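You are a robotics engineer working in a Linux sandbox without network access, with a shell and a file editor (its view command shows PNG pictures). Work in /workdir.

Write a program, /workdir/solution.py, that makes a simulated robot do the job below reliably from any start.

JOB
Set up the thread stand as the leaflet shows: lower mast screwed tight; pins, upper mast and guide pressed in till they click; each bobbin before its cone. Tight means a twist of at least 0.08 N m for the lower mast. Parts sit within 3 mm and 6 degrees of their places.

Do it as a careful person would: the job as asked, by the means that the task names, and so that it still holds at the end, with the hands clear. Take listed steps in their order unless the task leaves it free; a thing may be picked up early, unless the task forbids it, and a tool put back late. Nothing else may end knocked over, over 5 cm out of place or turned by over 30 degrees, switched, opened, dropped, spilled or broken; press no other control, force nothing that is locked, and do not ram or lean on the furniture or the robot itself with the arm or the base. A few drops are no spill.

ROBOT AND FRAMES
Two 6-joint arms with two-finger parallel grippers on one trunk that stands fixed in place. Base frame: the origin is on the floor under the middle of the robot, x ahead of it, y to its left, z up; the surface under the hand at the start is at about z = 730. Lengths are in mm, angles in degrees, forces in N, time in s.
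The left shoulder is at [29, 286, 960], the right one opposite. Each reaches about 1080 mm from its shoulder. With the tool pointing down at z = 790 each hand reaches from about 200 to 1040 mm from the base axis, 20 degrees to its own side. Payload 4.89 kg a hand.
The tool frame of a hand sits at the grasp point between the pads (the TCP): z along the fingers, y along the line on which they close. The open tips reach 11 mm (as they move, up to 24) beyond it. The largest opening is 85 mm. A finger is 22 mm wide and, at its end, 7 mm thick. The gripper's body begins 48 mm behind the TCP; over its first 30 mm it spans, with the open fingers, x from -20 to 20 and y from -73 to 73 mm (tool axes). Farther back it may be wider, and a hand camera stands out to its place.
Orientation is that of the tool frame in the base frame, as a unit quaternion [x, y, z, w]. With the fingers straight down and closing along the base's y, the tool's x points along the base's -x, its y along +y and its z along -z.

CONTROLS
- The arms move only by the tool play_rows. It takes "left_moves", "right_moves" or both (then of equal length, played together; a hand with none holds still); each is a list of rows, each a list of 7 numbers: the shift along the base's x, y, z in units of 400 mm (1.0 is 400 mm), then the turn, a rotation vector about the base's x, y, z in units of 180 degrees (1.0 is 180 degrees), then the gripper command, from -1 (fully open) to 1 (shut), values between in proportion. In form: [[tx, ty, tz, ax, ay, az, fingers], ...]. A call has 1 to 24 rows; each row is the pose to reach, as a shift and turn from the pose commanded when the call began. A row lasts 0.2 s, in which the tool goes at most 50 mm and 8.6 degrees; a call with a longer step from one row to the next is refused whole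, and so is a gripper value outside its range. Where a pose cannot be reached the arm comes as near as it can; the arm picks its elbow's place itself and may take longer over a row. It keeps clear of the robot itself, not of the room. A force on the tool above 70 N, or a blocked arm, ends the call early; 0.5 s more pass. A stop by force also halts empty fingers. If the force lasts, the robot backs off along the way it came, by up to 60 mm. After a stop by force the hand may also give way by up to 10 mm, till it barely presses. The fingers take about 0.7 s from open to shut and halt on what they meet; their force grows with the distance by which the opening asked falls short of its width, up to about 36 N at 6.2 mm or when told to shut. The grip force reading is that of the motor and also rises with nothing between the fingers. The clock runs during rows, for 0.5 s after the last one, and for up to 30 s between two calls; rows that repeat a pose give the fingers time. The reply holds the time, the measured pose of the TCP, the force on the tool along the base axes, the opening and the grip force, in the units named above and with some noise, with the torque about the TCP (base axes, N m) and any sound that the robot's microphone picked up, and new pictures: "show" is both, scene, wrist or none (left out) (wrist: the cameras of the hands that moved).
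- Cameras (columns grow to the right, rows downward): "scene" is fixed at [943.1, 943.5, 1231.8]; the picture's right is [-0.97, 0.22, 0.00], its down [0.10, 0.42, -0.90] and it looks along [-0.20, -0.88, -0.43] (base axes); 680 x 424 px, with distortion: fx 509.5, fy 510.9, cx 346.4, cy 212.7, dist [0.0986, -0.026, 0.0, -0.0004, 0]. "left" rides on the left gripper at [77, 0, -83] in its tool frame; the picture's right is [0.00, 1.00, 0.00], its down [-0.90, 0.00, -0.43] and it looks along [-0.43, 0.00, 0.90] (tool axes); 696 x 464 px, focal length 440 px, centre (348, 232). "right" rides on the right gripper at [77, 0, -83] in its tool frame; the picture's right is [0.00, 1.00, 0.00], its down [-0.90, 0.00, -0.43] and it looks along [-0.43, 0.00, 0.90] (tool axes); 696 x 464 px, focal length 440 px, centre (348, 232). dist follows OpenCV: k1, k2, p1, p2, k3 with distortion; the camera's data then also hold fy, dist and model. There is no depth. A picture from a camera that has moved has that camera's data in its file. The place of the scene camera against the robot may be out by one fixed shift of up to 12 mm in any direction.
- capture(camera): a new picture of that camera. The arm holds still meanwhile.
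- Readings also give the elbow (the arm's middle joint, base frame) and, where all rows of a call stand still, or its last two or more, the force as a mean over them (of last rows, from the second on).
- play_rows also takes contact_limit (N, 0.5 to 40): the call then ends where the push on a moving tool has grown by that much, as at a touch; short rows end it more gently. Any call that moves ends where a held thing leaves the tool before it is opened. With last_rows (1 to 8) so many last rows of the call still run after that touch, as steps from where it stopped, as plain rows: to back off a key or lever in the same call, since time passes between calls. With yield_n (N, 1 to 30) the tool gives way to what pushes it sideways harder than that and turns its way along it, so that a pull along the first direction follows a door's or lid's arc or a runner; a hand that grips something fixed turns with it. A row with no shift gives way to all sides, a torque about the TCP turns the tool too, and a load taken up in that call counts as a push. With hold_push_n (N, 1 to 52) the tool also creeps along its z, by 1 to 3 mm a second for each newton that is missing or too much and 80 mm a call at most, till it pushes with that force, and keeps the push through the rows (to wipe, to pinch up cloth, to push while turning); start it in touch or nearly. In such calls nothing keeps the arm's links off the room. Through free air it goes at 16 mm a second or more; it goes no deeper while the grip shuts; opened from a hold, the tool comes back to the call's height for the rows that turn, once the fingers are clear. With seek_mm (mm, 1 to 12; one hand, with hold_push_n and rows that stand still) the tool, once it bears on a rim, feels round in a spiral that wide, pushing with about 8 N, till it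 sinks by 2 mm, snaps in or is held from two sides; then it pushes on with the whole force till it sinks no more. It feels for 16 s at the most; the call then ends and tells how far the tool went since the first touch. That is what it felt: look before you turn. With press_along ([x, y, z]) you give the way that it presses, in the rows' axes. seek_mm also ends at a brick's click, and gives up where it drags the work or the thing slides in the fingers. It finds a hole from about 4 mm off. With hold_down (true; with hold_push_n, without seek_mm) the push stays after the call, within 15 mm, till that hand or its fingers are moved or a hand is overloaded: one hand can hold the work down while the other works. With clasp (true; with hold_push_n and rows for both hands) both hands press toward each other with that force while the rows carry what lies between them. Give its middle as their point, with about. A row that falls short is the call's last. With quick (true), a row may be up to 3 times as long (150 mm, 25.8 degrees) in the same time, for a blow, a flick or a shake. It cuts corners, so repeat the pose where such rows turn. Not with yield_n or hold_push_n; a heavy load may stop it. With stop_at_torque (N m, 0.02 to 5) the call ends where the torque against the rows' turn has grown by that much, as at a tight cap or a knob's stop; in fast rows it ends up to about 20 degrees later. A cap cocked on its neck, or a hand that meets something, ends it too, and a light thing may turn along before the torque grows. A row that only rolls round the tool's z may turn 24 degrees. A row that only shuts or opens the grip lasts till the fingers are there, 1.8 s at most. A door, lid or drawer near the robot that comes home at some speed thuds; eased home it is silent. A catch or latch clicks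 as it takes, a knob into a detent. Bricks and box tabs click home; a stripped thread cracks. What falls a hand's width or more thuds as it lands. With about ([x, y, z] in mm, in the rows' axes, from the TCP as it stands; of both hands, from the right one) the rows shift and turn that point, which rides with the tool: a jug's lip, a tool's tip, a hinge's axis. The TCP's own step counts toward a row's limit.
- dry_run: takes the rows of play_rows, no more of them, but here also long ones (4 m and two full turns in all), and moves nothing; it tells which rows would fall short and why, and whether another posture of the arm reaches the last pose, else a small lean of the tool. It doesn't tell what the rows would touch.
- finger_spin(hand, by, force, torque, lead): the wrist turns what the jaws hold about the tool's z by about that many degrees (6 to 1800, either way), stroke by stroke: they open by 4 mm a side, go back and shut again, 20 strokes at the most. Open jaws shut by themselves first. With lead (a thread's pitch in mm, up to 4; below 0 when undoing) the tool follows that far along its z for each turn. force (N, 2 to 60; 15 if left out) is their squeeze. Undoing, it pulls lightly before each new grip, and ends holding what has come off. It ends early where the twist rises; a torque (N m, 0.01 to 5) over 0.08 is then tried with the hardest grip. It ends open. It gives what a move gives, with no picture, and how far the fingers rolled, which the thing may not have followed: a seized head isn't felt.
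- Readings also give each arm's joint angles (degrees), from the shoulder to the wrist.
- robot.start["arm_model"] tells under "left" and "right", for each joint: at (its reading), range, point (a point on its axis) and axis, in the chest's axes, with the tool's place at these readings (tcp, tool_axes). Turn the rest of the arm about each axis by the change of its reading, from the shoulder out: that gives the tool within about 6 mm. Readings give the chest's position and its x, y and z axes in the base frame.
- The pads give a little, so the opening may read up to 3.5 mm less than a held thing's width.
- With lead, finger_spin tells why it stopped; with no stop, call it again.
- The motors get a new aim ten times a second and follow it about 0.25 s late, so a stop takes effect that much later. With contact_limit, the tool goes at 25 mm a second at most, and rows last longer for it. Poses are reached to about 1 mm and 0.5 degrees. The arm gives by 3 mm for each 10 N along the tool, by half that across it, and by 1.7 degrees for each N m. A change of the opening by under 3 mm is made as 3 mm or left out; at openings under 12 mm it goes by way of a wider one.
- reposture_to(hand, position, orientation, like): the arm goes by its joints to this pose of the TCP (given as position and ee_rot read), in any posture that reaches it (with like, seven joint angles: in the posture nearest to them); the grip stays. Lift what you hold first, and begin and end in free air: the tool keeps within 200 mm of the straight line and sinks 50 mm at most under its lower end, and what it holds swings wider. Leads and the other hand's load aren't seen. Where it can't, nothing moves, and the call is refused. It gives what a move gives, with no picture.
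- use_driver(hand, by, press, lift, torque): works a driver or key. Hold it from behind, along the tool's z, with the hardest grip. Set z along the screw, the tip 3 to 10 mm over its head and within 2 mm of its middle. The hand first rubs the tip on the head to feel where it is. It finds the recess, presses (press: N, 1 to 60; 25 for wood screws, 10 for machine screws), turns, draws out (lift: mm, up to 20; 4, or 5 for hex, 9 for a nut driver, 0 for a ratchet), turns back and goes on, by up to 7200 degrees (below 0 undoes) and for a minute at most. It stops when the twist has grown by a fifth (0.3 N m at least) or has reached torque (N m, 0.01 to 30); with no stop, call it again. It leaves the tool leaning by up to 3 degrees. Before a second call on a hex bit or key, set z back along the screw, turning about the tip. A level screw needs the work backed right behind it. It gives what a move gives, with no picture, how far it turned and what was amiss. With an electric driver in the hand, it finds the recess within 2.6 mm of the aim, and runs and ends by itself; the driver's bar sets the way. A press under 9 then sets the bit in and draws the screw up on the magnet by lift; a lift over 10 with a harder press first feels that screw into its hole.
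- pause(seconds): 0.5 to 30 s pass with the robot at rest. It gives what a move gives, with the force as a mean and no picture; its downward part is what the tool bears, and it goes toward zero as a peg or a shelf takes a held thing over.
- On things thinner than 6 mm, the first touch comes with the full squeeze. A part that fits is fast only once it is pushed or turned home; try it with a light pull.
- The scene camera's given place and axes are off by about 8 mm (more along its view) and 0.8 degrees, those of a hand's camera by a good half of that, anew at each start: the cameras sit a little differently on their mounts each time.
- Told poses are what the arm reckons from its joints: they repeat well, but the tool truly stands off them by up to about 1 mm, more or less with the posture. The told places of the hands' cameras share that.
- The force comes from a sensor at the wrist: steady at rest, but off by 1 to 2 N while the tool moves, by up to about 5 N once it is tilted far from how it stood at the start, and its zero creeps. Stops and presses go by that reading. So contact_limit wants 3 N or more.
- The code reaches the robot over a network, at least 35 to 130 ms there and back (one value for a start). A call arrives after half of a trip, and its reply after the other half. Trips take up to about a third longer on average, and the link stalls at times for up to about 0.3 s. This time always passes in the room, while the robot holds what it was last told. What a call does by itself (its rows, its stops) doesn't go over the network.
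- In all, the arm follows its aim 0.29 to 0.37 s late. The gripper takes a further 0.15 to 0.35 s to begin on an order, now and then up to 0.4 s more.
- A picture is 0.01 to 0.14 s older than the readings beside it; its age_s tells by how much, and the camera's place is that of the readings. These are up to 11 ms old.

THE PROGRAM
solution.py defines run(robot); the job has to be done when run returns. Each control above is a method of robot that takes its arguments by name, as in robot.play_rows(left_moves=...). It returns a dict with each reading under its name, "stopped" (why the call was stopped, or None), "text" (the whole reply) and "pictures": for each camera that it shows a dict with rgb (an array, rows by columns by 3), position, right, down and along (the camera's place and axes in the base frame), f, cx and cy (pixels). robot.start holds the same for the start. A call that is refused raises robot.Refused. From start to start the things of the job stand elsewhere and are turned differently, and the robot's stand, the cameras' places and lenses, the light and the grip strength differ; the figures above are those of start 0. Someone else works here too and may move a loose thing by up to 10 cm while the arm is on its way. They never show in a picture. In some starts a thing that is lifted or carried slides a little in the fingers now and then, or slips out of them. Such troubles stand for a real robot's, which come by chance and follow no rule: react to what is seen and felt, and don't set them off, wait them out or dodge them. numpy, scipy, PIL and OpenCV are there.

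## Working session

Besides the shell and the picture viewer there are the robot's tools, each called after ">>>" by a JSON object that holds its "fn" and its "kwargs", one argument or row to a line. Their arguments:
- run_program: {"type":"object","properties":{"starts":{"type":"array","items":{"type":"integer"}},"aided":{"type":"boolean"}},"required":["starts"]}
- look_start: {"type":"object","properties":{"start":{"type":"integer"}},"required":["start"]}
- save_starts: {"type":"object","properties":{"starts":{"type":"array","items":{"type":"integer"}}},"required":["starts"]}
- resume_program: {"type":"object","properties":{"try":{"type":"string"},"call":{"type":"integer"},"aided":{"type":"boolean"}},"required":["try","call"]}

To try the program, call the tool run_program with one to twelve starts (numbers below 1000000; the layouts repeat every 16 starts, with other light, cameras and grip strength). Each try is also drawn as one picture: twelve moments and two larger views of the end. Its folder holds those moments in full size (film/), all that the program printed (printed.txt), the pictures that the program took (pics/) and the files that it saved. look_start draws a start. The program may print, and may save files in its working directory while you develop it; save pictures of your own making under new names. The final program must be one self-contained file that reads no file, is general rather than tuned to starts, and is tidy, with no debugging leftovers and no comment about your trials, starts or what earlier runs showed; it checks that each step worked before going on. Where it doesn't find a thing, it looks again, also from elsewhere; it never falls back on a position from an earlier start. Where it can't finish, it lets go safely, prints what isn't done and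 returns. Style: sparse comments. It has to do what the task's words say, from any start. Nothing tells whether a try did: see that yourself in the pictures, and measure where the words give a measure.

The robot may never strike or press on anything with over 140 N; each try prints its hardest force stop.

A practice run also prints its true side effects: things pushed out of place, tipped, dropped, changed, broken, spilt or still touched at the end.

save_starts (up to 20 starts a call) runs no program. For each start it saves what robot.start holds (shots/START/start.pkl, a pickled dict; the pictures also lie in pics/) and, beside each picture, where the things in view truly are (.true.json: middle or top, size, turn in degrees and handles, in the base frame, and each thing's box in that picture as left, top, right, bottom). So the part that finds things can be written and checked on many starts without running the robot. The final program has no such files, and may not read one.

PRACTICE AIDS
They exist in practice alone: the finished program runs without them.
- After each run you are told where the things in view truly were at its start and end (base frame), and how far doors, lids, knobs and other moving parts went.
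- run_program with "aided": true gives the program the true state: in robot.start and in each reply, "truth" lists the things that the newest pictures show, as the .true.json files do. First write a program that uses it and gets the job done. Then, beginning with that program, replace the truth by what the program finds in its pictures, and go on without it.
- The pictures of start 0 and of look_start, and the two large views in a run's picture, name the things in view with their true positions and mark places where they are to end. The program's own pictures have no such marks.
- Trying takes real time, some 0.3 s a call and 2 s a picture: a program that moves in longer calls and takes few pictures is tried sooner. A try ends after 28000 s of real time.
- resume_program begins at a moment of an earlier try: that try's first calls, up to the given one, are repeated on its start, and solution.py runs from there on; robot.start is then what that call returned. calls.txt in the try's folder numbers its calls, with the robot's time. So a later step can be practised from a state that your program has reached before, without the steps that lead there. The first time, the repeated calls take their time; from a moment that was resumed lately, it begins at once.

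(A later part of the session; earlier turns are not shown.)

>>> {"fn": "run_program", "kwargs": {
  "starts": [224,225,226,227,228,229]
}}

```text
start 224: the program ran to its end; ended at 831 s after 380 calls; force stops 0; side effects: none; picture: runs/045_start224/film.png
truly, at the start (base frame, mm): stand base middle [725.0, 124.0, 754.0], turned -135.0 degrees; cone holder middle [840.0, 263.0, 759.0], turned -131.0 degrees; red thread cone middle [515.0, -262.0, 786.0], turned -139.0 degrees; spool cap middle [471.0, 97.0, 740.0], turned -7.0 degrees; red wound bobbin middle [866.0, 81.0, 745.0], turned -135.0 degrees; cone holder middle [996.0, 401.0, 759.0], turned 120.0 degrees; cream thread cone middle [857.0, 386.0, 786.0], turned -113.0 degrees; spool cap middle [634.0, 230.0, 749.0], turned -163.0 degrees; cream wound bobbin middle [762.0, -32.0, 745.0], turned -150.0 degrees; cone holder middle [561.0, 136.0, 759.0], turned -40.0 degrees; teal thread cone middle [899.0, 227.0, 786.0], turned 45.0 degrees; spool cap middle [721.0, 288.0, 749.0], turned -56.0 degrees; teal wound bobbin middle [750.0, -78.0, 745.0], turned -18.0 degrees; spool pin middle [1040.0, 240.0, 802.0], turned -135.0 degrees; spool pin middle [1001.0, 201.0, 802.0], turned -135.0 degrees; spool pin middle [962.0, 162.0, 802.0], turned -135.0 degrees
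truly, at the end (base frame, mm): stand base middle [725.0, 123.0, 754.0], turned -135.0 degrees; cone holder middle [782.0, 180.0, 775.0], turned -131.0 degrees; red thread cone middle [782.0, 180.0, 806.0], turned -94.0 degrees; spool cap middle [726.0, 124.0, 864.0], turned 9.0 degrees; red wound bobbin middle [745.0, 216.0, 761.0], turned -92.0 degrees; cone holder middle [726.0, 123.0, 775.0], turned 107.0 degrees; cream thread cone middle [726.0, 123.0, 806.0], turned -68.0 degrees; spool cap middle [782.0, 180.0, 864.0], turned -162.0 degrees; cream wound bobbin middle [689.0, 160.0, 761.0], turned -75.0 degrees; cone holder middle [669.0, 67.0, 775.0], turned 48.0 degrees; teal thread cone middle [670.0, 68.0, 806.0], turned 15.0 degrees; spool cap middle [670.0, 66.0, 864.0], turned -70.0 degrees; teal wound bobbin middle [632.0, 103.0, 761.0], turned -31.0 degrees; lower mast middle [764.0, 85.0, 805.0], turned -120.0 degrees; upper mast middle [764.0, 85.0, 893.0], turned -106.0 degrees; thread guide middle [744.0, 104.0, 948.0], turned -135.0 degrees
cone holder: it slipped out of the fingers
cone holder: it sticks 9 mm above its seat

start 225: the program ran to its end; ended at 1303 s after 545 calls; force stops 0; side effects: none; picture: runs/045_start225/film.png
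truly, at the start (base frame, mm): stand base middle [424.0, 554.0, 754.0], turned -90.0 degrees; cone holder middle [399.0, 736.0, 759.0], turned -90.0 degrees; red thread cone middle [557.0, 405.0, 786.0], turned 66.0 degrees; spool cap middle [607.0, 220.0, 749.0], turned 115.0 degrees; red wound bobbin middle [554.0, 624.0, 745.0], turned -90.0 degrees; cone holder middle [453.0, 945.0, 759.0], turned -21.0 degrees; cream thread cone middle [293.0, 597.0, 786.0], turned -179.0 degrees; spool cap middle [343.0, 709.0, 749.0], turned -110.0 degrees; cream wound bobbin middle [554.0, 504.0, 745.0], turned -90.0 degrees; cone holder middle [527.0, 910.0, 759.0], turned -71.0 degrees; teal thread cone middle [501.0, 745.0, 786.0], turned -165.0 degrees; spool cap middle [274.0, 489.0, 746.0], turned -98.0 degrees; teal wound bobbin middle [554.0, 564.0, 745.0], turned -90.0 degrees; spool pin middle [564.0, 859.0, 802.0], turned -90.0 degrees; spool pin middle [564.0, 804.0, 802.0], turned -90.0 degrees; spool pin middle [564.0, 749.0, 802.0], turned -90.0 degrees
truly, at the end (base frame, mm): stand base middle [424.0, 554.0, 754.0], turned -90.0 degrees; cone holder middle [424.0, 474.0, 775.0], turned 60.0 degrees; red thread cone middle [424.0, 635.0, 806.0], turned 100.0 degrees; spool cap middle [424.0, 635.0, 864.0], turned 174.0 degrees; red wound bobbin middle [373.0, 634.0, 761.0], turned -31.0 degrees; cone holder middle [425.0, 634.0, 775.0], turned -37.0 degrees; cream thread cone middle [424.0, 555.0, 806.0], turned 136.0 degrees; spool cap middle [424.0, 553.0, 864.0], turned -141.0 degrees; cream wound bobbin middle [372.0, 554.0, 761.0], turned -48.0 degrees; cone holder middle [424.0, 554.0, 775.0], turned -68.0 degrees; teal thread cone middle [424.0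, 474.0, 806.0], turned 179.0 degrees; spool cap middle [425.0, 474.0, 864.0], turned -161.0 degrees; teal wound bobbin middle [372.0, 475.0, 761.0], turned 119.0 degrees; lower mast middle [478.0, 554.0, 805.0], turned -117.0 degrees; upper mast middle [478.0, 554.0, 893.0], turned -46.0 degrees; thread guide middle [451.0, 554.0, 948.0], turned -91.0 degrees
lower mast: it is not where it was
cone holder: the fingers didn't close on it
cream cone: it slipped out of the fingers

start 226: the program ran to its end; ended at 861 s after 381 calls; force stops 0; side effects: none; picture: runs/045_start226/film.png
truly, at the start (base frame, mm): stand base middle [425.0, 550.0, 754.0], turned -90.0 degrees; cone holder middle [375.0, 739.0, 759.0], turned -35.0 degrees; red thread cone middle [295.0, 570.0, 786.0], turned 152.0 degrees; spool cap middle [508.0, 352.0, 749.0], turned 105.0 degrees; red wound bobbin middle [551.0, 428.0, 745.0], turned -41.0 degrees; cone holder middle [331.0, 876.0, 759.0], turned -34.0 degrees; cream thread cone middle [444.0, 896.0, 786.0], turned -135.0 degrees; spool cap middle [662.0, 268.0, 740.0], turned 4.0 degrees; cream wound bobbin middle [555.0, 500.0, 745.0], turned -90.0 degrees; cone holder middle [296.0, 676.0, 759.0], turned 94.0 degrees; teal thread cone middle [490.0, 756.0, 786.0], turned 8.0 degrees; spool cap middle [273.0, 371.0, 745.0], turned -75.0 degrees; teal wound bobbin middle [471.0, 699.0, 745.0], turned -149.0 degrees; spool pin middle [565.0, 855.0, 802.0], turned -90.0 degrees; spool pin middle [565.0, 800.0, 802.0], turned -90.0 degrees; spool pin middle [565.0, 745.0, 802.0], turned -90.0 degrees
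truly, at the end (base frame, mm): stand base middle [425.0, 550.0, 754.0], turned -90.0 degrees; cone holder middle [425.0, 630.0, 775.0], turned -51.0 degrees; red thread cone middle [425.0, 630.0, 806.0], turned 141.0 degrees; spool cap middle [425.0, 630.0, 864.0], turned 151.0 degrees; red wound bobbin middle [374.0, 630.0, 761.0], turned 20.0 degrees; cone holder middle [425.0, 470.0, 775.0], turned 115.0 degrees; cream thread cone middle [426.0, 550.0, 806.0], turned -90.0 degrees; spool cap middle [425.0, 550.0, 864.0], turned 49.0 degrees; cream wound bobbin middle [373.0, 550.0, 761.0], turned -103.0 degrees; cone holder middle [425.0, 550.0, 775.0], turned 80.0 degrees; teal thread cone middle [426.0, 470.0, 806.0], turned -22.0 degrees; spool cap middle [426.0, 470.0, 864.0], turned -74.0 degrees; teal wound bobbin middle [373.0, 470.0, 761.0], turned 107.0 degrees; lower mast middle [479.0, 550.0, 805.0], turned -60.0 degrees; upper mast middle [479.0, 550.0, 893.0], turned -45.0 degrees; thread guide middle [452.0, 550.0, 948.0], turned -90.0 degrees
cream cone: it is not where it was
cream bobbin: it slipped out of the fingers

start 227: the program ran to its end; ended at 770 s after 343 calls; force stops 0; side effects: none; picture: runs/045_start227/film.png
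truly, at the start (base frame, mm): stand base middle [747.0, 93.0, 754.0], turned -134.0 degrees; cone holder middle [856.0, 241.0, 759.0], turned -134.0 degrees; red thread cone middle [540.0, -291.0, 786.0], turned -169.0 degrees; spool cap middle [679.0, -140.0, 749.0], turned 174.0 degrees; red wound bobbin middle [978.0, 171.0, 745.0], turned 49.0 degrees; cone holder middle [665.0, 227.0, 756.0], turned -69.0 degrees; cream thread cone middle [953.0, 392.0, 786.0], turned 167.0 degrees; spool cap middle [650.0, -265.0, 749.0], turned -173.0 degrees; cream wound bobbin middle [745.0, -74.0, 745.0], turned -129.0 degrees; cone holder middle [881.0, 310.0, 759.0], turned -143.0 degrees; teal thread cone middle [940.0, 206.0, 786.0], turned -134.0 degrees; spool cap middle [576.0, 93.0, 749.0], turned -53.0 degrees; teal wound bobbin middle [848.0, 10.0, 745.0], turned -134.0 degrees; spool pin middle [1060.0, 215.0, 802.0], turned -134.0 degrees; spool pin middle [1022.0, 176.0, 802.0], turned -134.0 degrees; spool pin middle [984.0, 136.0, 802.0], turned -134.0 degrees
truly, at the end (base frame, mm): stand base middle [748.0, 92.0, 754.0], turned -134.0 degrees; cone holder middle [803.0, 151.0, 775.0], turned -133.0 degrees; red thread cone middle [804.0, 150.0, 806.0], turned -139.0 degrees; spool cap middle [804.0, 150.0, 864.0], turned -171.0 degrees; red wound bobbin middle [766.0, 186.0, 761.0], turned 49.0 degrees; cone holder middle [692.0, 35.0, 775.0], turned 8.0 degrees; cream thread cone middle [748.0, 93.0, 806.0], turned 152.0 degrees; spool cap middle [692.0, 35.0, 864.0], turned -158.0 degrees; cream wound bobbin middle [710.0, 129.0, 761.0], turned -143.0 degrees; cone holder middle [748.0, 92.0, 775.0], turned -128.0 degrees; teal thread cone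 middle [692.0, 35.0, 806.0], turned -149.0 degrees; spool cap middle [748.0, 92.0, 864.0], turned -53.0 degrees; teal wound bobbin middle [655.0, 71.0, 761.0], turned -148.0 degrees; lower mast middle [787.0, 55.0, 805.0], turned -115.0 degrees; upper mast middle [787.0, 55.0, 893.0], turned -104.0 degrees; thread guide middle [767.0, 74.0, 948.0], turned -134.0 degrees

start 228: the program ran to its end; ended at 896 s after 403 calls; force stops 0; side effects: none; picture: runs/045_start228/film.png
truly, at the start (base frame, mm): stand base middle [375.0, 600.0, 754.0], turned -90.0 degrees; cone holder middle [350.0, 782.0, 759.0], turned -90.0 degrees; red thread cone middle [655.0, 318.0, 777.0], turned -55.0 degrees; spool cap middle [261.0, 694.0, 749.0], turned 151.0 degrees; red wound bobbin middle [544.0, 519.0, 745.0], turned -162.0 degrees; cone holder middle [285.0, 932.0, 759.0], turned -19.0 degrees; cream thread cone middle [407.0, 936.0, 786.0], turned 161.0 degrees; spool cap middle [572.0, 259.0, 746.0], turned 104.0 degrees; cream wound bobbin middle [477.0, 473.0, 745.0], turned -133.0 degrees; cone holder middle [261.0, 838.0, 759.0], turned 48.0 degrees; teal thread cone middle [456.0, 799.0, 786.0], turned -93.0 degrees; spool cap middle [210.0, 537.0, 740.0], turned 75.0 degrees; teal wound bobbin middle [505.0, 610.0, 745.0], turned -90.0 degrees; spool pin middle [515.0, 905.0, 802.0], turned -90.0 degrees; spool pin middle [515.0, 850.0, 802.0], turned -90.0 degrees; spool pin middle [515.0, 795.0, 802.0], turned -90.0 degrees
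truly, at the end (base frame, mm): stand base middle [375.0, 600.0, 754.0], turned -90.0 degrees; cone holder middle [375.0, 681.0, 775.0], turned -90.0 degrees; red thread cone middle [375.0, 680.0, 806.0], turned -22.0 degrees; spool cap middle [374.0, 600.0, 864.0], turned 32.0 degrees; red wound bobbin middle [323.0, 681.0, 761.0], turned -147.0 degrees; cone holder middle [375.0, 520.0, 775.0], turned 145.0 degrees; cream thread cone middle [375.0, 601.0, 806.0], turned -169.0 degrees; spool cap middle [374.0, 682.0, 864.0], turned 168.0 degrees; cream wound bobbin middle [323.0, 600.0, 761.0], turned 69.0 degrees; cone holder middle [375.0, 601.0, 775.0], turned 93.0 degrees; teal thread cone middle [376.0, 521.0, 806.0], turned -63.0 degrees; spool cap middle [375.0, 521.0, 864.0], turned 45.0 degrees; teal wound bobbin middle [323.0, 520.0, 761.0], turned 149.0 degrees; lower mast middle [429.0, 600.0, 805.0], turned -45.0 degrees; upper mast middle [429.0, 600.0, 893.0], turned -45.0 degrees; thread guide middle [402.0, 600.0, 948.0], turned -90.0 degrees
cone holder: the fingers didn't close on it

start 229: the program ran to its end; ended at 752 s after 342 calls; force stops 0; side effects: none; picture: runs/045_start229/film.png
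truly, at the start (base frame, mm): stand base middle [760.0, 88.0, 754.0], turned -135.0 degrees; cone holder middle [876.0, 224.0, 759.0], turned 65.0 degrees; red thread cone middle [567.0, 89.0, 786.0], turned -135.0 degrees; spool cap middle [650.0, -128.0, 749.0], turned -62.0 degrees; red wound bobbin middle [902.0, 46.0, 745.0], turned -135.0 degrees; cone holder middle [919.0, 382.0, 759.0], turned -134.0 degrees; cream thread cone middle [1048.0, 335.0, 786.0], turned -140.0 degrees; spool cap middle [707.0, 244.0, 746.0], turned -32.0 degrees; cream wound bobbin middle [769.0, -84.0, 745.0], turned 161.0 degrees; cone holder middle [814.0, 358.0, 756.0], turned 10.0 degrees; teal thread cone middle [955.0, 198.0, 786.0], turned -135.0 degrees; spool cap middle [722.0, -122.0, 749.0], turned 166.0 degrees; teal wound bobbin middle [859.0, 3.0, 745.0], turned -135.0 degrees; spool pin middle [1075.0, 205.0, 802.0], turned -135.0 degrees; spool pin middle [1036.0, 166.0, 802.0], turned -135.0 degrees; spool pin middle [997.0, 127.0, 802.0], turned -135.0 degrees
truly, at the end (base frame, mm): stand base middle [761.0, 88.0, 754.0], turned -135.0 degrees; cone holder middle [818.0, 145.0, 775.0], turned 65.0 degrees; red thread cone middle [818.0, 145.0, 806.0], turned -120.0 degrees; spool cap middle [818.0, 145.0, 864.0], turned -31.0 degrees; red wound bobbin middle [781.0, 182.0, 761.0], turned 151.0 degrees; cone holder middle [704.0, 32.0, 775.0], turned -103.0 degrees; cream thread cone middle [761.0, 89.0, 806.0], turned 175.0 degrees; spool cap middle [761.0, 88.0, 864.0], turned -49.0 degrees; cream wound bobbin middle [724.0, 125.0, 761.0], turned 150.0 degrees; cone holder middle [761.0, 88.0, 775.0], turned 84.0 degrees; teal thread cone middle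 [704.0, 32.0, 806.0], turned -135.0 degrees; spool cap middle [705.0, 32.0, 864.0], turned -178.0 degrees; teal wound bobbin middle [668.0, 68.0, 761.0], turned -149.0 degrees; lower mast middle [799.0, 50.0, 805.0], turned -117.0 degrees; upper mast middle [799.0, 50.0, 893.0], turned -105.0 degrees; thread guide middle [779.0, 69.0, 948.0], turned -135.0 degrees
```

View /workdir/runs/045_start225/film.png

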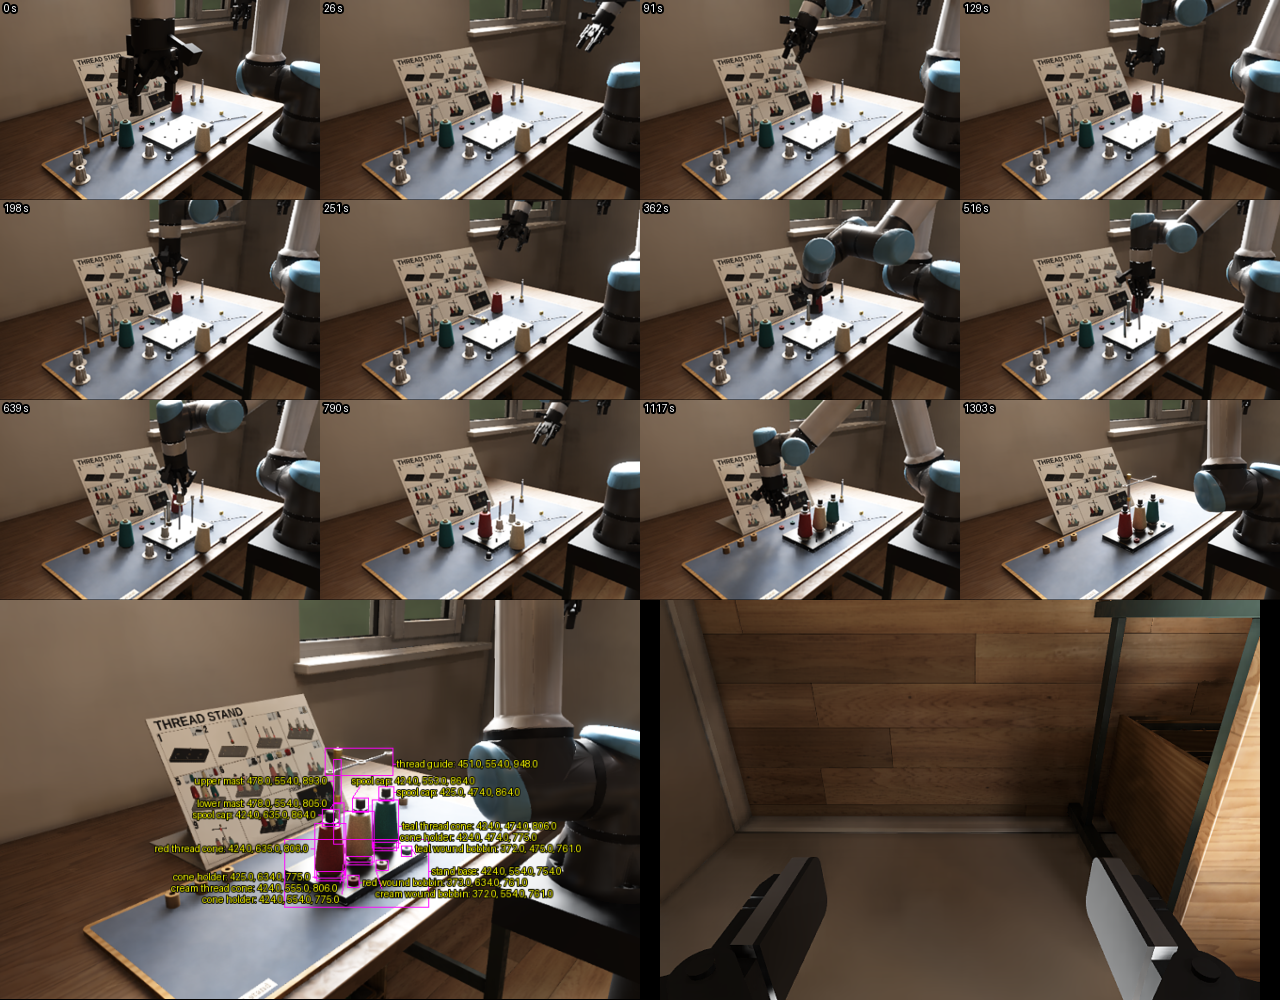

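```bash
cd /workdir && for s in 224 225 226 227 228 229; do echo == $s; cat runs/045_start$s/printed.txt; grep -ci "click" runs/045_start$s/calls.txt; done; ls runs/045_start224; head -5 runs/045_start224/calls.txt
```

```text
== 224
cone holder: it slipped out of the fingers
cone holder: it sticks 9 mm above its seat
0
== 225
lower mast: it is not where it was
cone holder: the fingers didn't close on it
cream cone: it slipped out of the fingers
0
== 226
cream cone: it is not where it was
cream bobbin: it slipped out of the fingers
0
== 227
0
== 228
cone holder: the fingers didn't close on it
0
== 229
0
calls.txt
film
film.png
pics
printed.txt
solution.py
1 4.6 s play_rows
2 8.7 s play_rows
3 8.8 s capture
4 12.8 s play_rows
5 12.9 s capture
```

>>> {"fn": "run_program", "kwargs": {
  "starts": [230,231,232,233,234,235]
}}

```text
start 230: the program ran to its end; ended at 913 s after 376 calls; force stops 0; side effects: none; picture: runs/046_start230/film.png
truly, at the start (base frame, mm): stand base middle [425.0, 550.0, 754.0], turned -90.0 degrees; cone holder middle [400.0, 732.0, 759.0], turned -90.0 degrees; red thread cone middle [475.0, 360.0, 786.0], turned -54.0 degrees; spool cap middle [323.0, 590.0, 749.0], turned -82.0 degrees; red wound bobbin middle [578.0, 423.0, 745.0], turned -12.0 degrees; cone holder middle [569.0, 947.0, 759.0], turned 55.0 degrees; cream thread cone middle [443.0, 930.0, 786.0], turned 26.0 degrees; spool cap middle [296.0, 533.0, 749.0], turned 138.0 degrees; cream wound bobbin middle [490.0, 710.0, 745.0], turned 94.0 degrees; cone holder middle [352.0, 844.0, 759.0], turned 66.0 degrees; teal thread cone middle [485.0, 765.0, 786.0], turned -90.0 degrees; spool cap middle [605.0, 249.0, 749.0], turned -142.0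 degrees; teal wound bobbin middle [555.0, 560.0, 745.0], turned -90.0 degrees; spool pin middle [565.0, 855.0, 802.0], turned -90.0 degrees; spool pin middle [565.0, 800.0, 802.0], turned -90.0 degrees; spool pin middle [565.0, 745.0, 802.0], turned -90.0 degrees
truly, at the end (base frame, mm): stand base middle [425.0, 550.0, 754.0], turned -90.0 degrees; cone holder middle [425.0, 470.0, 775.0], turned 60.0 degrees; red thread cone middle [425.0, 631.0, 806.0], turned -9.0 degrees; spool cap middle [424.0, 550.0, 864.0], turned -98.0 degrees; red wound bobbin middle [373.0, 630.0, 761.0], turned 73.0 degrees; cone holder middle [425.0, 630.0, 775.0], turned 54.0 degrees; cream thread cone middle [424.0, 550.0, 806.0], turned 61.0 degrees; spool cap middle [425.0, 471.0, 864.0], turned 107.0 degrees; cream wound bobbin middle [373.0, 550.0, 761.0], turned 154.0 degrees; cone holder middle [425.0, 550.0, 775.0], turned 51.0 degrees; teal thread cone middle [426.0, 471.0, 806.0], turned -121.0 degrees; spool cap middle [424.0, 629.0, 864.0], turned -82.0 degrees; teal wound bobbin middle [373.0, 470.0, 761.0], turned 103.0 degrees; lower mast middle [479.0, 550.0, 805.0], turned -57.0 degrees; upper mast middle [479.0, 550.0, 893.0], turned -45.0 degrees; thread guide middle [451.0, 550.0, 948.0], turned -90.0 degrees
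cream cone: it slipped out of the fingers

start 231: the program ran to its end; ended at 790 s after 353 calls; force stops 0; side effects: none; picture: runs/046_start231/film.png
truly, at the start (base frame, mm): stand base middle [425.0, 550.0, 754.0], turned -90.0 degrees; cone holder middle [388.0, 745.0, 759.0], turned -104.0 degrees; red thread cone middle [342.0, 263.0, 786.0], turned -125.0 degrees; spool cap middle [505.0, 352.0, 749.0], turned -62.0 degrees; red wound bobbin middle [581.0, 457.0, 745.0], turned 137.0 degrees; cone holder middle [595.0, 950.0, 759.0], turned 15.0 degrees; cream thread cone middle [305.0, 720.0, 786.0], turned 164.0 degrees; spool cap middle [294.0, 351.0, 749.0], turned 65.0 degrees; cream wound bobbin middle [555.0, 500.0, 745.0], turned -90.0 degrees; cone holder middle [680.0, 818.0, 750.0], turned -117.0 degrees; teal thread cone middle [485.0, 765.0, 786.0], turned -90.0 degrees; spool cap middle [570.0, 163.0, 749.0], turned -62.0 degrees; teal wound bobbin middle [555.0, 560.0, 745.0], turned -90.0 degrees; spool pin middle [565.0, 855.0, 802.0], turned -90.0 degrees; spool pin middle [565.0, 800.0, 802.0], turned -90.0 degrees; spool pin middle [565.0, 745.0, 802.0], turned -90.0 degrees
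truly, at the end (base frame, mm): stand base middle [425.0, 550.0, 754.0], turned -90.0 degrees; cone holder middle [425.0, 551.0, 775.0], turned -164.0 degrees; red thread cone middle [424.0, 630.0, 806.0], turned -65.0 degrees; spool cap middle [425.0, 630.0, 864.0], turned -18.0 degrees; red wound bobbin middle [373.0, 630.0, 761.0], turned -162.0 degrees; cone holder middle [425.0, 630.0, 775.0], turned 14.0 degrees; cream thread cone middle [425.0, 551.0, 806.0], turned -167.0 degrees; spool cap middle [425.0, 470.0, 864.0], turned 65.0 degrees; cream wound bobbin middle [373.0, 551.0, 761.0], turned -46.0 degrees; cone holder middle [425.0, 471.0, 775.0], turned 48.0 degrees; teal thread cone middle [426.0, 471.0, 806.0], turned -120.0 degrees; spool cap middle [424.0, 551.0, 864.0], turned -2.0 degrees; teal wound bobbin middle [373.0, 470.0, 761.0], turned 119.0 degrees; lower mast middle [479.0, 550.0, 805.0], turned -60.0 degrees; upper mast middle [479.0, 550.0, 893.0], turned -46.0 degrees; thread guide middle [452.0, 550.0, 948.0], turned -90.0 degrees

start 232: the program ran to its end; ended at 785 s after 344 calls; force stops 0; side effects: none; picture: runs/046_start232/film.png
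truly, at the start (base frame, mm): stand base middle [725.0, 53.0, 754.0], turned -135.0 degrees; cone holder middle [836.0, 199.0, 759.0], turned -135.0 degrees; red thread cone middle [682.0, -204.0, 786.0], turned -43.0 degrees; spool cap middle [498.0, -258.0, 749.0], turned 134.0 degrees; red wound bobbin middle [753.0, -138.0, 745.0], turned -179.0 degrees; cone holder middle [973.0, 225.0, 759.0], turned 108.0 degrees; cream thread cone middle [1040.0, 277.0, 786.0], turned -9.0 degrees; spool cap middle [680.0, 162.0, 749.0], turned 24.0 degrees; cream wound bobbin middle [731.0, -93.0, 745.0], turned -64.0 degrees; cone holder middle [770.0, 315.0, 756.0], turned 156.0 degrees; teal thread cone middle [908.0, 133.0, 786.0], turned 60.0 degrees; spool cap middle [437.0, -168.0, 749.0], turned -169.0 degrees; teal wound bobbin middle [824.0, -32.0, 745.0], turned -135.0 degrees; spool pin middle [1039.0, 169.0, 802.0], turned -135.0 degrees; spool pin middle [1001.0, 131.0, 802.0], turned -135.0 degrees; spool pin middle [962.0, 92.0, 802.0], turned -135.0 degrees
truly, at the end (base frame, mm): stand base middle [725.0, 53.0, 754.0], turned -135.0 degrees; cone holder middle [724.0, 53.0, 775.0], turned -74.0 degrees; red thread cone middle [781.0, 110.0, 806.0], turned -44.0 degrees; spool cap middle [781.0, 110.0, 864.0], turned 164.0 degrees; red wound bobbin middle [745.0, 146.0, 761.0], turned 166.0 degrees; cone holder middle [781.0, 110.0, 775.0], turned 92.0 degrees; cream thread cone middle [725.0, 53.0, 806.0], turned -39.0 degrees; spool cap middle [669.0, -4.0, 864.0], turned 9.0 degrees; cream wound bobbin middle [688.0, 89.0, 761.0], turned -96.0 degrees; cone holder middle [668.0, -4.0, 775.0], turned -130.0 degrees; teal thread cone middle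 [668.0, -4.0, 806.0], turned 45.0 degrees; spool cap middle [724.0, 52.0, 864.0], turned -139.0 degrees; teal wound bobbin middle [632.0, 33.0, 761.0], turned -150.0 degrees; lower mast middle [763.0, 15.0, 805.0], turned -119.0 degrees; upper mast middle [763.0, 15.0, 893.0], turned -105.0 degrees; thread guide middle [744.0, 34.0, 948.0], turned -135.0 degrees

start 233: the program ran to its end; ended at 830 s after 353 calls; force stops 0; side effects: none; picture: runs/046_start233/film.png
truly, at the start (base frame, mm): stand base middle [744.0, 86.0, 754.0], turned -134.0 degrees; cone holder middle [852.0, 251.0, 759.0], turned -46.0 degrees; red thread cone middle [589.0, -27.0, 786.0], turned -82.0 degrees; spool cap middle [665.0, 191.0, 749.0], turned -156.0 degrees; red wound bobbin middle [886.0, 47.0, 745.0], turned -134.0 degrees; cone holder middle [801.0, 344.0, 759.0], turned -179.0 degrees; cream thread cone middle [721.0, 251.0, 786.0], turned -157.0 degrees; spool cap middle [648.0, -65.0, 749.0], turned 19.0 degrees; cream wound bobbin middle [764.0, -81.0, 745.0], turned 149.0 degrees; cone holder middle [1019.0, 337.0, 759.0], turned 163.0 degrees; teal thread cone middle [915.0, 200.0, 786.0], turned -146.0 degrees; spool cap middle [629.0, 145.0, 749.0], turned -107.0 degrees; teal wound bobbin middle [845.0, 4.0, 745.0], turned -134.0 degrees; spool pin middle [1056.0, 210.0, 802.0], turned -134.0 degrees; spool pin middle [1018.0, 170.0, 802.0], turned -134.0 degrees; spool pin middle [980.0, 131.0, 802.0], turned -134.0 degrees
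truly, at the end (base frame, mm): stand base middle [745.0, 87.0, 754.0], turned -134.0 degrees; cone holder middle [689.0, 29.0, 775.0], turned 13.0 degrees; red thread cone middle [800.0, 145.0, 806.0], turned -67.0 degrees; spool cap middle [690.0, 28.0, 864.0], turned -170.0 degrees; red wound bobbin middle [762.0, 180.0, 761.0], turned 152.0 degrees; cone holder middle [745.0, 86.0, 775.0], turned -103.0 degrees; cream thread cone middle [745.0, 87.0, 806.0], turned -112.0 degrees; spool cap middle [800.0, 145.0, 864.0], turned 34.0 degrees; cream wound bobbin middle [707.0, 123.0, 761.0], turned 134.0 degrees; cone holder middle [800.0, 145.0, 775.0], turned 130.0 degrees; teal thread cone middle [690.0, 29.0, 806.0], turned -161.0 degrees; spool cap middle [745.0, 86.0, 864.0], turned -107.0 degrees; teal wound bobbin middle [652.0, 65.0, 761.0], turned -148.0 degrees; lower mast middle [784.0, 49.0, 805.0], turned -119.0 degrees; upper mast middle [784.0, 49.0, 893.0], turned -104.0 degrees; thread guide middle [764.0, 68.0, 948.0], turned -134.0 degrees
cone holder: the fingers didn't close on it

start 234: the program ran to its end; ended at 789 s after 350 calls; force stops 0; side effects: none; picture: runs/046_start234/film.png
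truly, at the start (base frame, mm): stand base middle [725.0, 124.0, 754.0], turned -135.0 degrees; cone holder middle [836.0, 270.0, 759.0], turned -135.0 degrees; red thread cone middle [702.0, -276.0, 777.0], turned -26.0 degrees; spool cap middle [569.0, 181.0, 746.0], turned 120.0 degrees; red wound bobbin middle [750.0, -21.0, 745.0], turned 180.0 degrees; cone holder middle [887.0, 396.0, 759.0], turned 91.0 degrees; cream thread cone middle [975.0, 286.0, 786.0], turned 97.0 degrees; spool cap middle [535.0, 146.0, 746.0], turned -158.0 degrees; cream wound bobbin middle [766.0, -59.0, 745.0], turned 131.0 degrees; cone holder middle [777.0, 387.0, 757.0], turned 75.0 degrees; teal thread cone middle [928.0, 208.0, 786.0], turned -10.0 degrees; spool cap middle [446.0, -121.0, 749.0], turned 7.0 degrees; teal wound bobbin middle [824.0, 39.0, 745.0], turned -135.0 degrees; spool pin middle [1040.0, 240.0, 802.0], turned -135.0 degrees; spool pin middle [1001.0, 201.0, 802.0], turned -135.0 degrees; spool pin middle [962.0, 162.0, 802.0], turned -135.0 degrees
truly, at the end (base frame, mm): stand base middle [725.0, 123.0, 754.0], turned -135.0 degrees; cone holder middle [668.0, 67.0, 775.0], turned -75.0 degrees; red thread cone middle [782.0, 180.0, 806.0], turned 18.0 degrees; spool cap middle [668.0, 66.0, 864.0], turned 106.0 degrees; red wound bobbin middle [745.0, 216.0, 761.0], turned 75.0 degrees; cone holder middle [781.0, 179.0, 775.0], turned 76.0 degrees; cream thread cone middle [724.0, 123.0, 806.0], turned 128.0 degrees; spool cap middle [724.0, 122.0, 864.0], turned -160.0 degrees; cream wound bobbin middle [688.0, 160.0, 761.0], turned 116.0 degrees; cone holder middle [724.0, 123.0, 775.0], turned 136.0 degrees; teal thread cone middle [667.0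, 67.0, 806.0], turned -25.0 degrees; spool cap middle [781.0, 179.0, 864.0], turned 37.0 degrees; teal wound bobbin middle [631.0, 104.0, 761.0], turned 119.0 degrees; lower mast middle [763.0, 85.0, 805.0], turned -120.0 degrees; upper mast middle [763.0, 85.0, 893.0], turned -100.0 degrees; thread guide middle [744.0, 104.0, 948.0], turned -135.0 degrees

start 235: the program ran to its end; ended at 864 s after 358 calls; force stops 0; side effects: none; picture: runs/046_start235/film.png
truly, at the start (base frame, mm): stand base middle [425.0, 550.0, 754.0], turned -90.0 degrees; cone holder middle [407.0, 721.0, 759.0], turned -15.0 degrees; red thread cone middle [579.0, 349.0, 786.0], turned -98.0 degrees; spool cap middle [366.0, 350.0, 749.0], turned -119.0 degrees; red wound bobbin middle [523.0, 712.0, 745.0], turned 105.0 degrees; cone holder middle [456.0, 947.0, 759.0], turned 113.0 degrees; cream thread cone middle [672.0, 838.0, 777.0], turned -159.0 degrees; spool cap middle [435.0, 336.0, 749.0], turned 18.0 degrees; cream wound bobbin middle [590.0, 467.0, 745.0], turned 40.0 degrees; cone holder middle [303.0, 832.0, 759.0], turned -122.0 degrees; teal thread cone middle [485.0, 765.0, 786.0], turned -90.0 degrees; spool cap middle [274.0, 624.0, 745.0], turned 115.0 degrees; teal wound bobbin middle [524.0, 465.0, 745.0], turned 172.0 degrees; spool pin middle [565.0, 855.0, 802.0], turned -90.0 degrees; spool pin middle [565.0, 800.0, 802.0], turned -90.0 degrees; spool pin middle [565.0, 745.0, 802.0], turned -90.0 degrees
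truly, at the end (base frame, mm): stand base middle [426.0, 550.0, 754.0], turned -90.0 degrees; cone holder middle [426.0, 630.0, 775.0], turned -15.0 degrees; red thread cone middle [426.0, 630.0, 806.0], turned -53.0 degrees; spool cap middle [425.0, 549.0, 864.0], turned -90.0 degrees; red wound bobbin middle [375.0, 630.0, 761.0], turned 104.0 degrees; cone holder middle [426.0, 470.0, 775.0], turned -98.0 degrees; cream thread cone middle [426.0, 550.0, 806.0], turned -115.0 degrees; spool cap middle [426.0, 630.0, 864.0], turned 63.0 degrees; cream wound bobbin middle [374.0, 550.0, 761.0], turned 24.0 degrees; cone holder middle [426.0, 550.0, 775.0], turned -136.0 degrees; teal thread cone middle [426.0, 469.0, 806.0], turned -120.0 degrees; spool cap middle [425.0, 469.0, 864.0], turned 26.0 degrees; teal wound bobbin middle [374.0, 469.0, 761.0], turned -175.0 degrees; lower mast middle [480.0, 549.0, 805.0], turned -58.0 degrees; upper mast middle [480.0, 549.0, 893.0], turned -45.0 degrees; thread guide middle [453.0, 549.0, 948.0], turned -90.0 degrees
```

View /workdir/runs/046_start234/film.png

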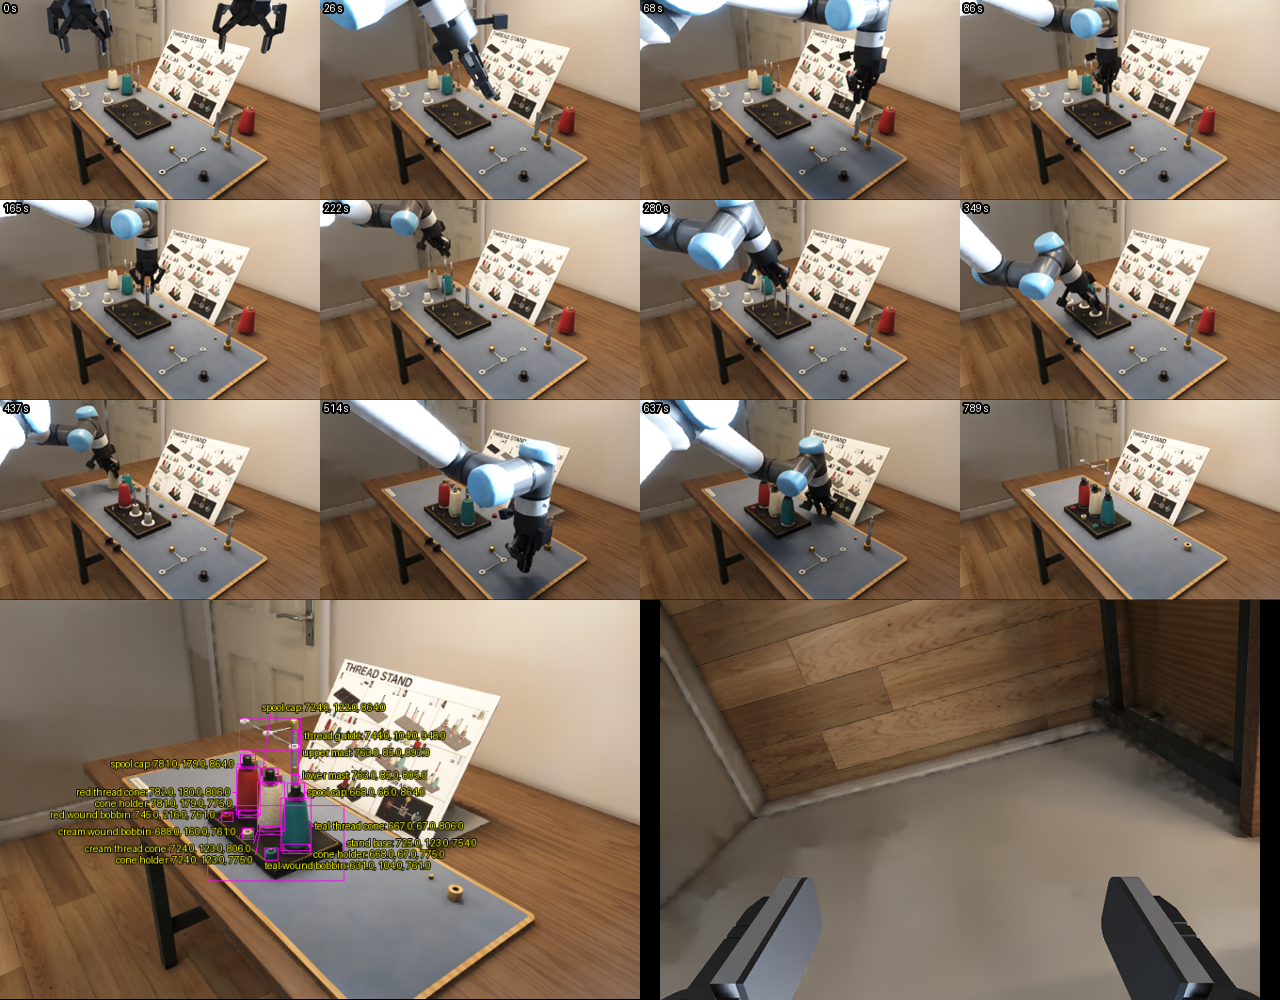

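```bash
cd /workdir && cmp solution.py /tmp/final_045.py && cmp solution.py runs/046_start235/solution.py && echo same; for s in 230 231 232 233 234 235; do echo == $s; cat runs/046_start$s/printed.txt; done; grep -n "#" solution.py | head -120; python3 -m pyflakes solution.py 2>&1 | head
```

```text
same
== 230
cream cone: it slipped out of the fingers
== 231
== 232
== 233
cone holder: the fingers didn't close on it
== 234
== 235
78:# ---------------------------------------------------------------- the parts
231:    colour: tuple       # log green, log red/green and log blue/green, less those of the mat
232:    hold: float         # the height on its axis at which it is gripped
233:    depth: float        # how far the fingertips go beyond that
234:    lying: float        # its tilt when it lies on its side
235:    travel: float       # how far it slides from first touch to its seat
236:    click: float = 0    # for one that snaps in, the push given while it is held; a fingertip gives any more
237:    rack: Shape = None  # what it is stored in or on
238:    thread: float = 0   # how much of the travel is made by screwing
239:    brim: float = 0     # the height of a flange or arm that the closing fingertips must pass above
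253:    pose: np.ndarray = None     # None while it is held or missing
265:    inside: np.ndarray          # the part's pose in the tool frame
281:LOOKS = {BOBBIN: (BOBBIN, GLARING_BOBBIN)}    # its clear flange shows only where it mirrors a light
310:# The leaflet's steps: what goes where in the stand's frame.
321:# ---------------------------------------------------------------- the robot
330:GIVE = 0.53                   # mm for each newton
331:STAND_OFF, SPARE = 70, 16     # how far back the hand takes its last look, and how much wider than a part it opens
421:        self.mount = np.eye(4)      # the camera's true pose in its told one
422:        self.bias = np.zeros(6)     # the tool's pose by the last picture, less that by the readings
521:# ---------------------------------------------------------------- keeping clear
617:    spins = SPINS[SPINS[:, 1, 0] > 0.2] if kind is GUIDE else SPINS    # the guide's arm stays in the camera's view
636:        # Tips that stop short of a lying rod's axis go on down to the ground, which takes level jaws.
651:# ---------------------------------------------------------------- seeing
943:# ---------------------------------------------------------------- knowing the table
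963:        self.misses, self.bumps = [], []    # where a part was looked for in vain, and tool poses that met something
964:        self.doubts = []                    # a part that may be in its seat although it wasn't seen there
1195:                # The edges of mat and base can pass for such a part, but they were there from the outset.
1272:# ---------------------------------------------------------------- handling a part
1274:# Where to try for a hole, in a widening spiral; the camera is less sure along the tool's x than across it.
1281:    release: np.ndarray     # where the part is let go; a squat one that leans there tips upright
1348:            # A lying rod is held well only if the fingertips reach right down to the ground; a propped one, just as deep.
1364:        # Closing, the pads have drawn the part's axis into the plane midway between them.
1611:                # Fingers that lean along the push would ride up on the part and jam it.
1650:# ---------------------------------------------------------------- the job
1652:TIGHT = 0.16    # N m
python3.13: No module named pyflakes
```

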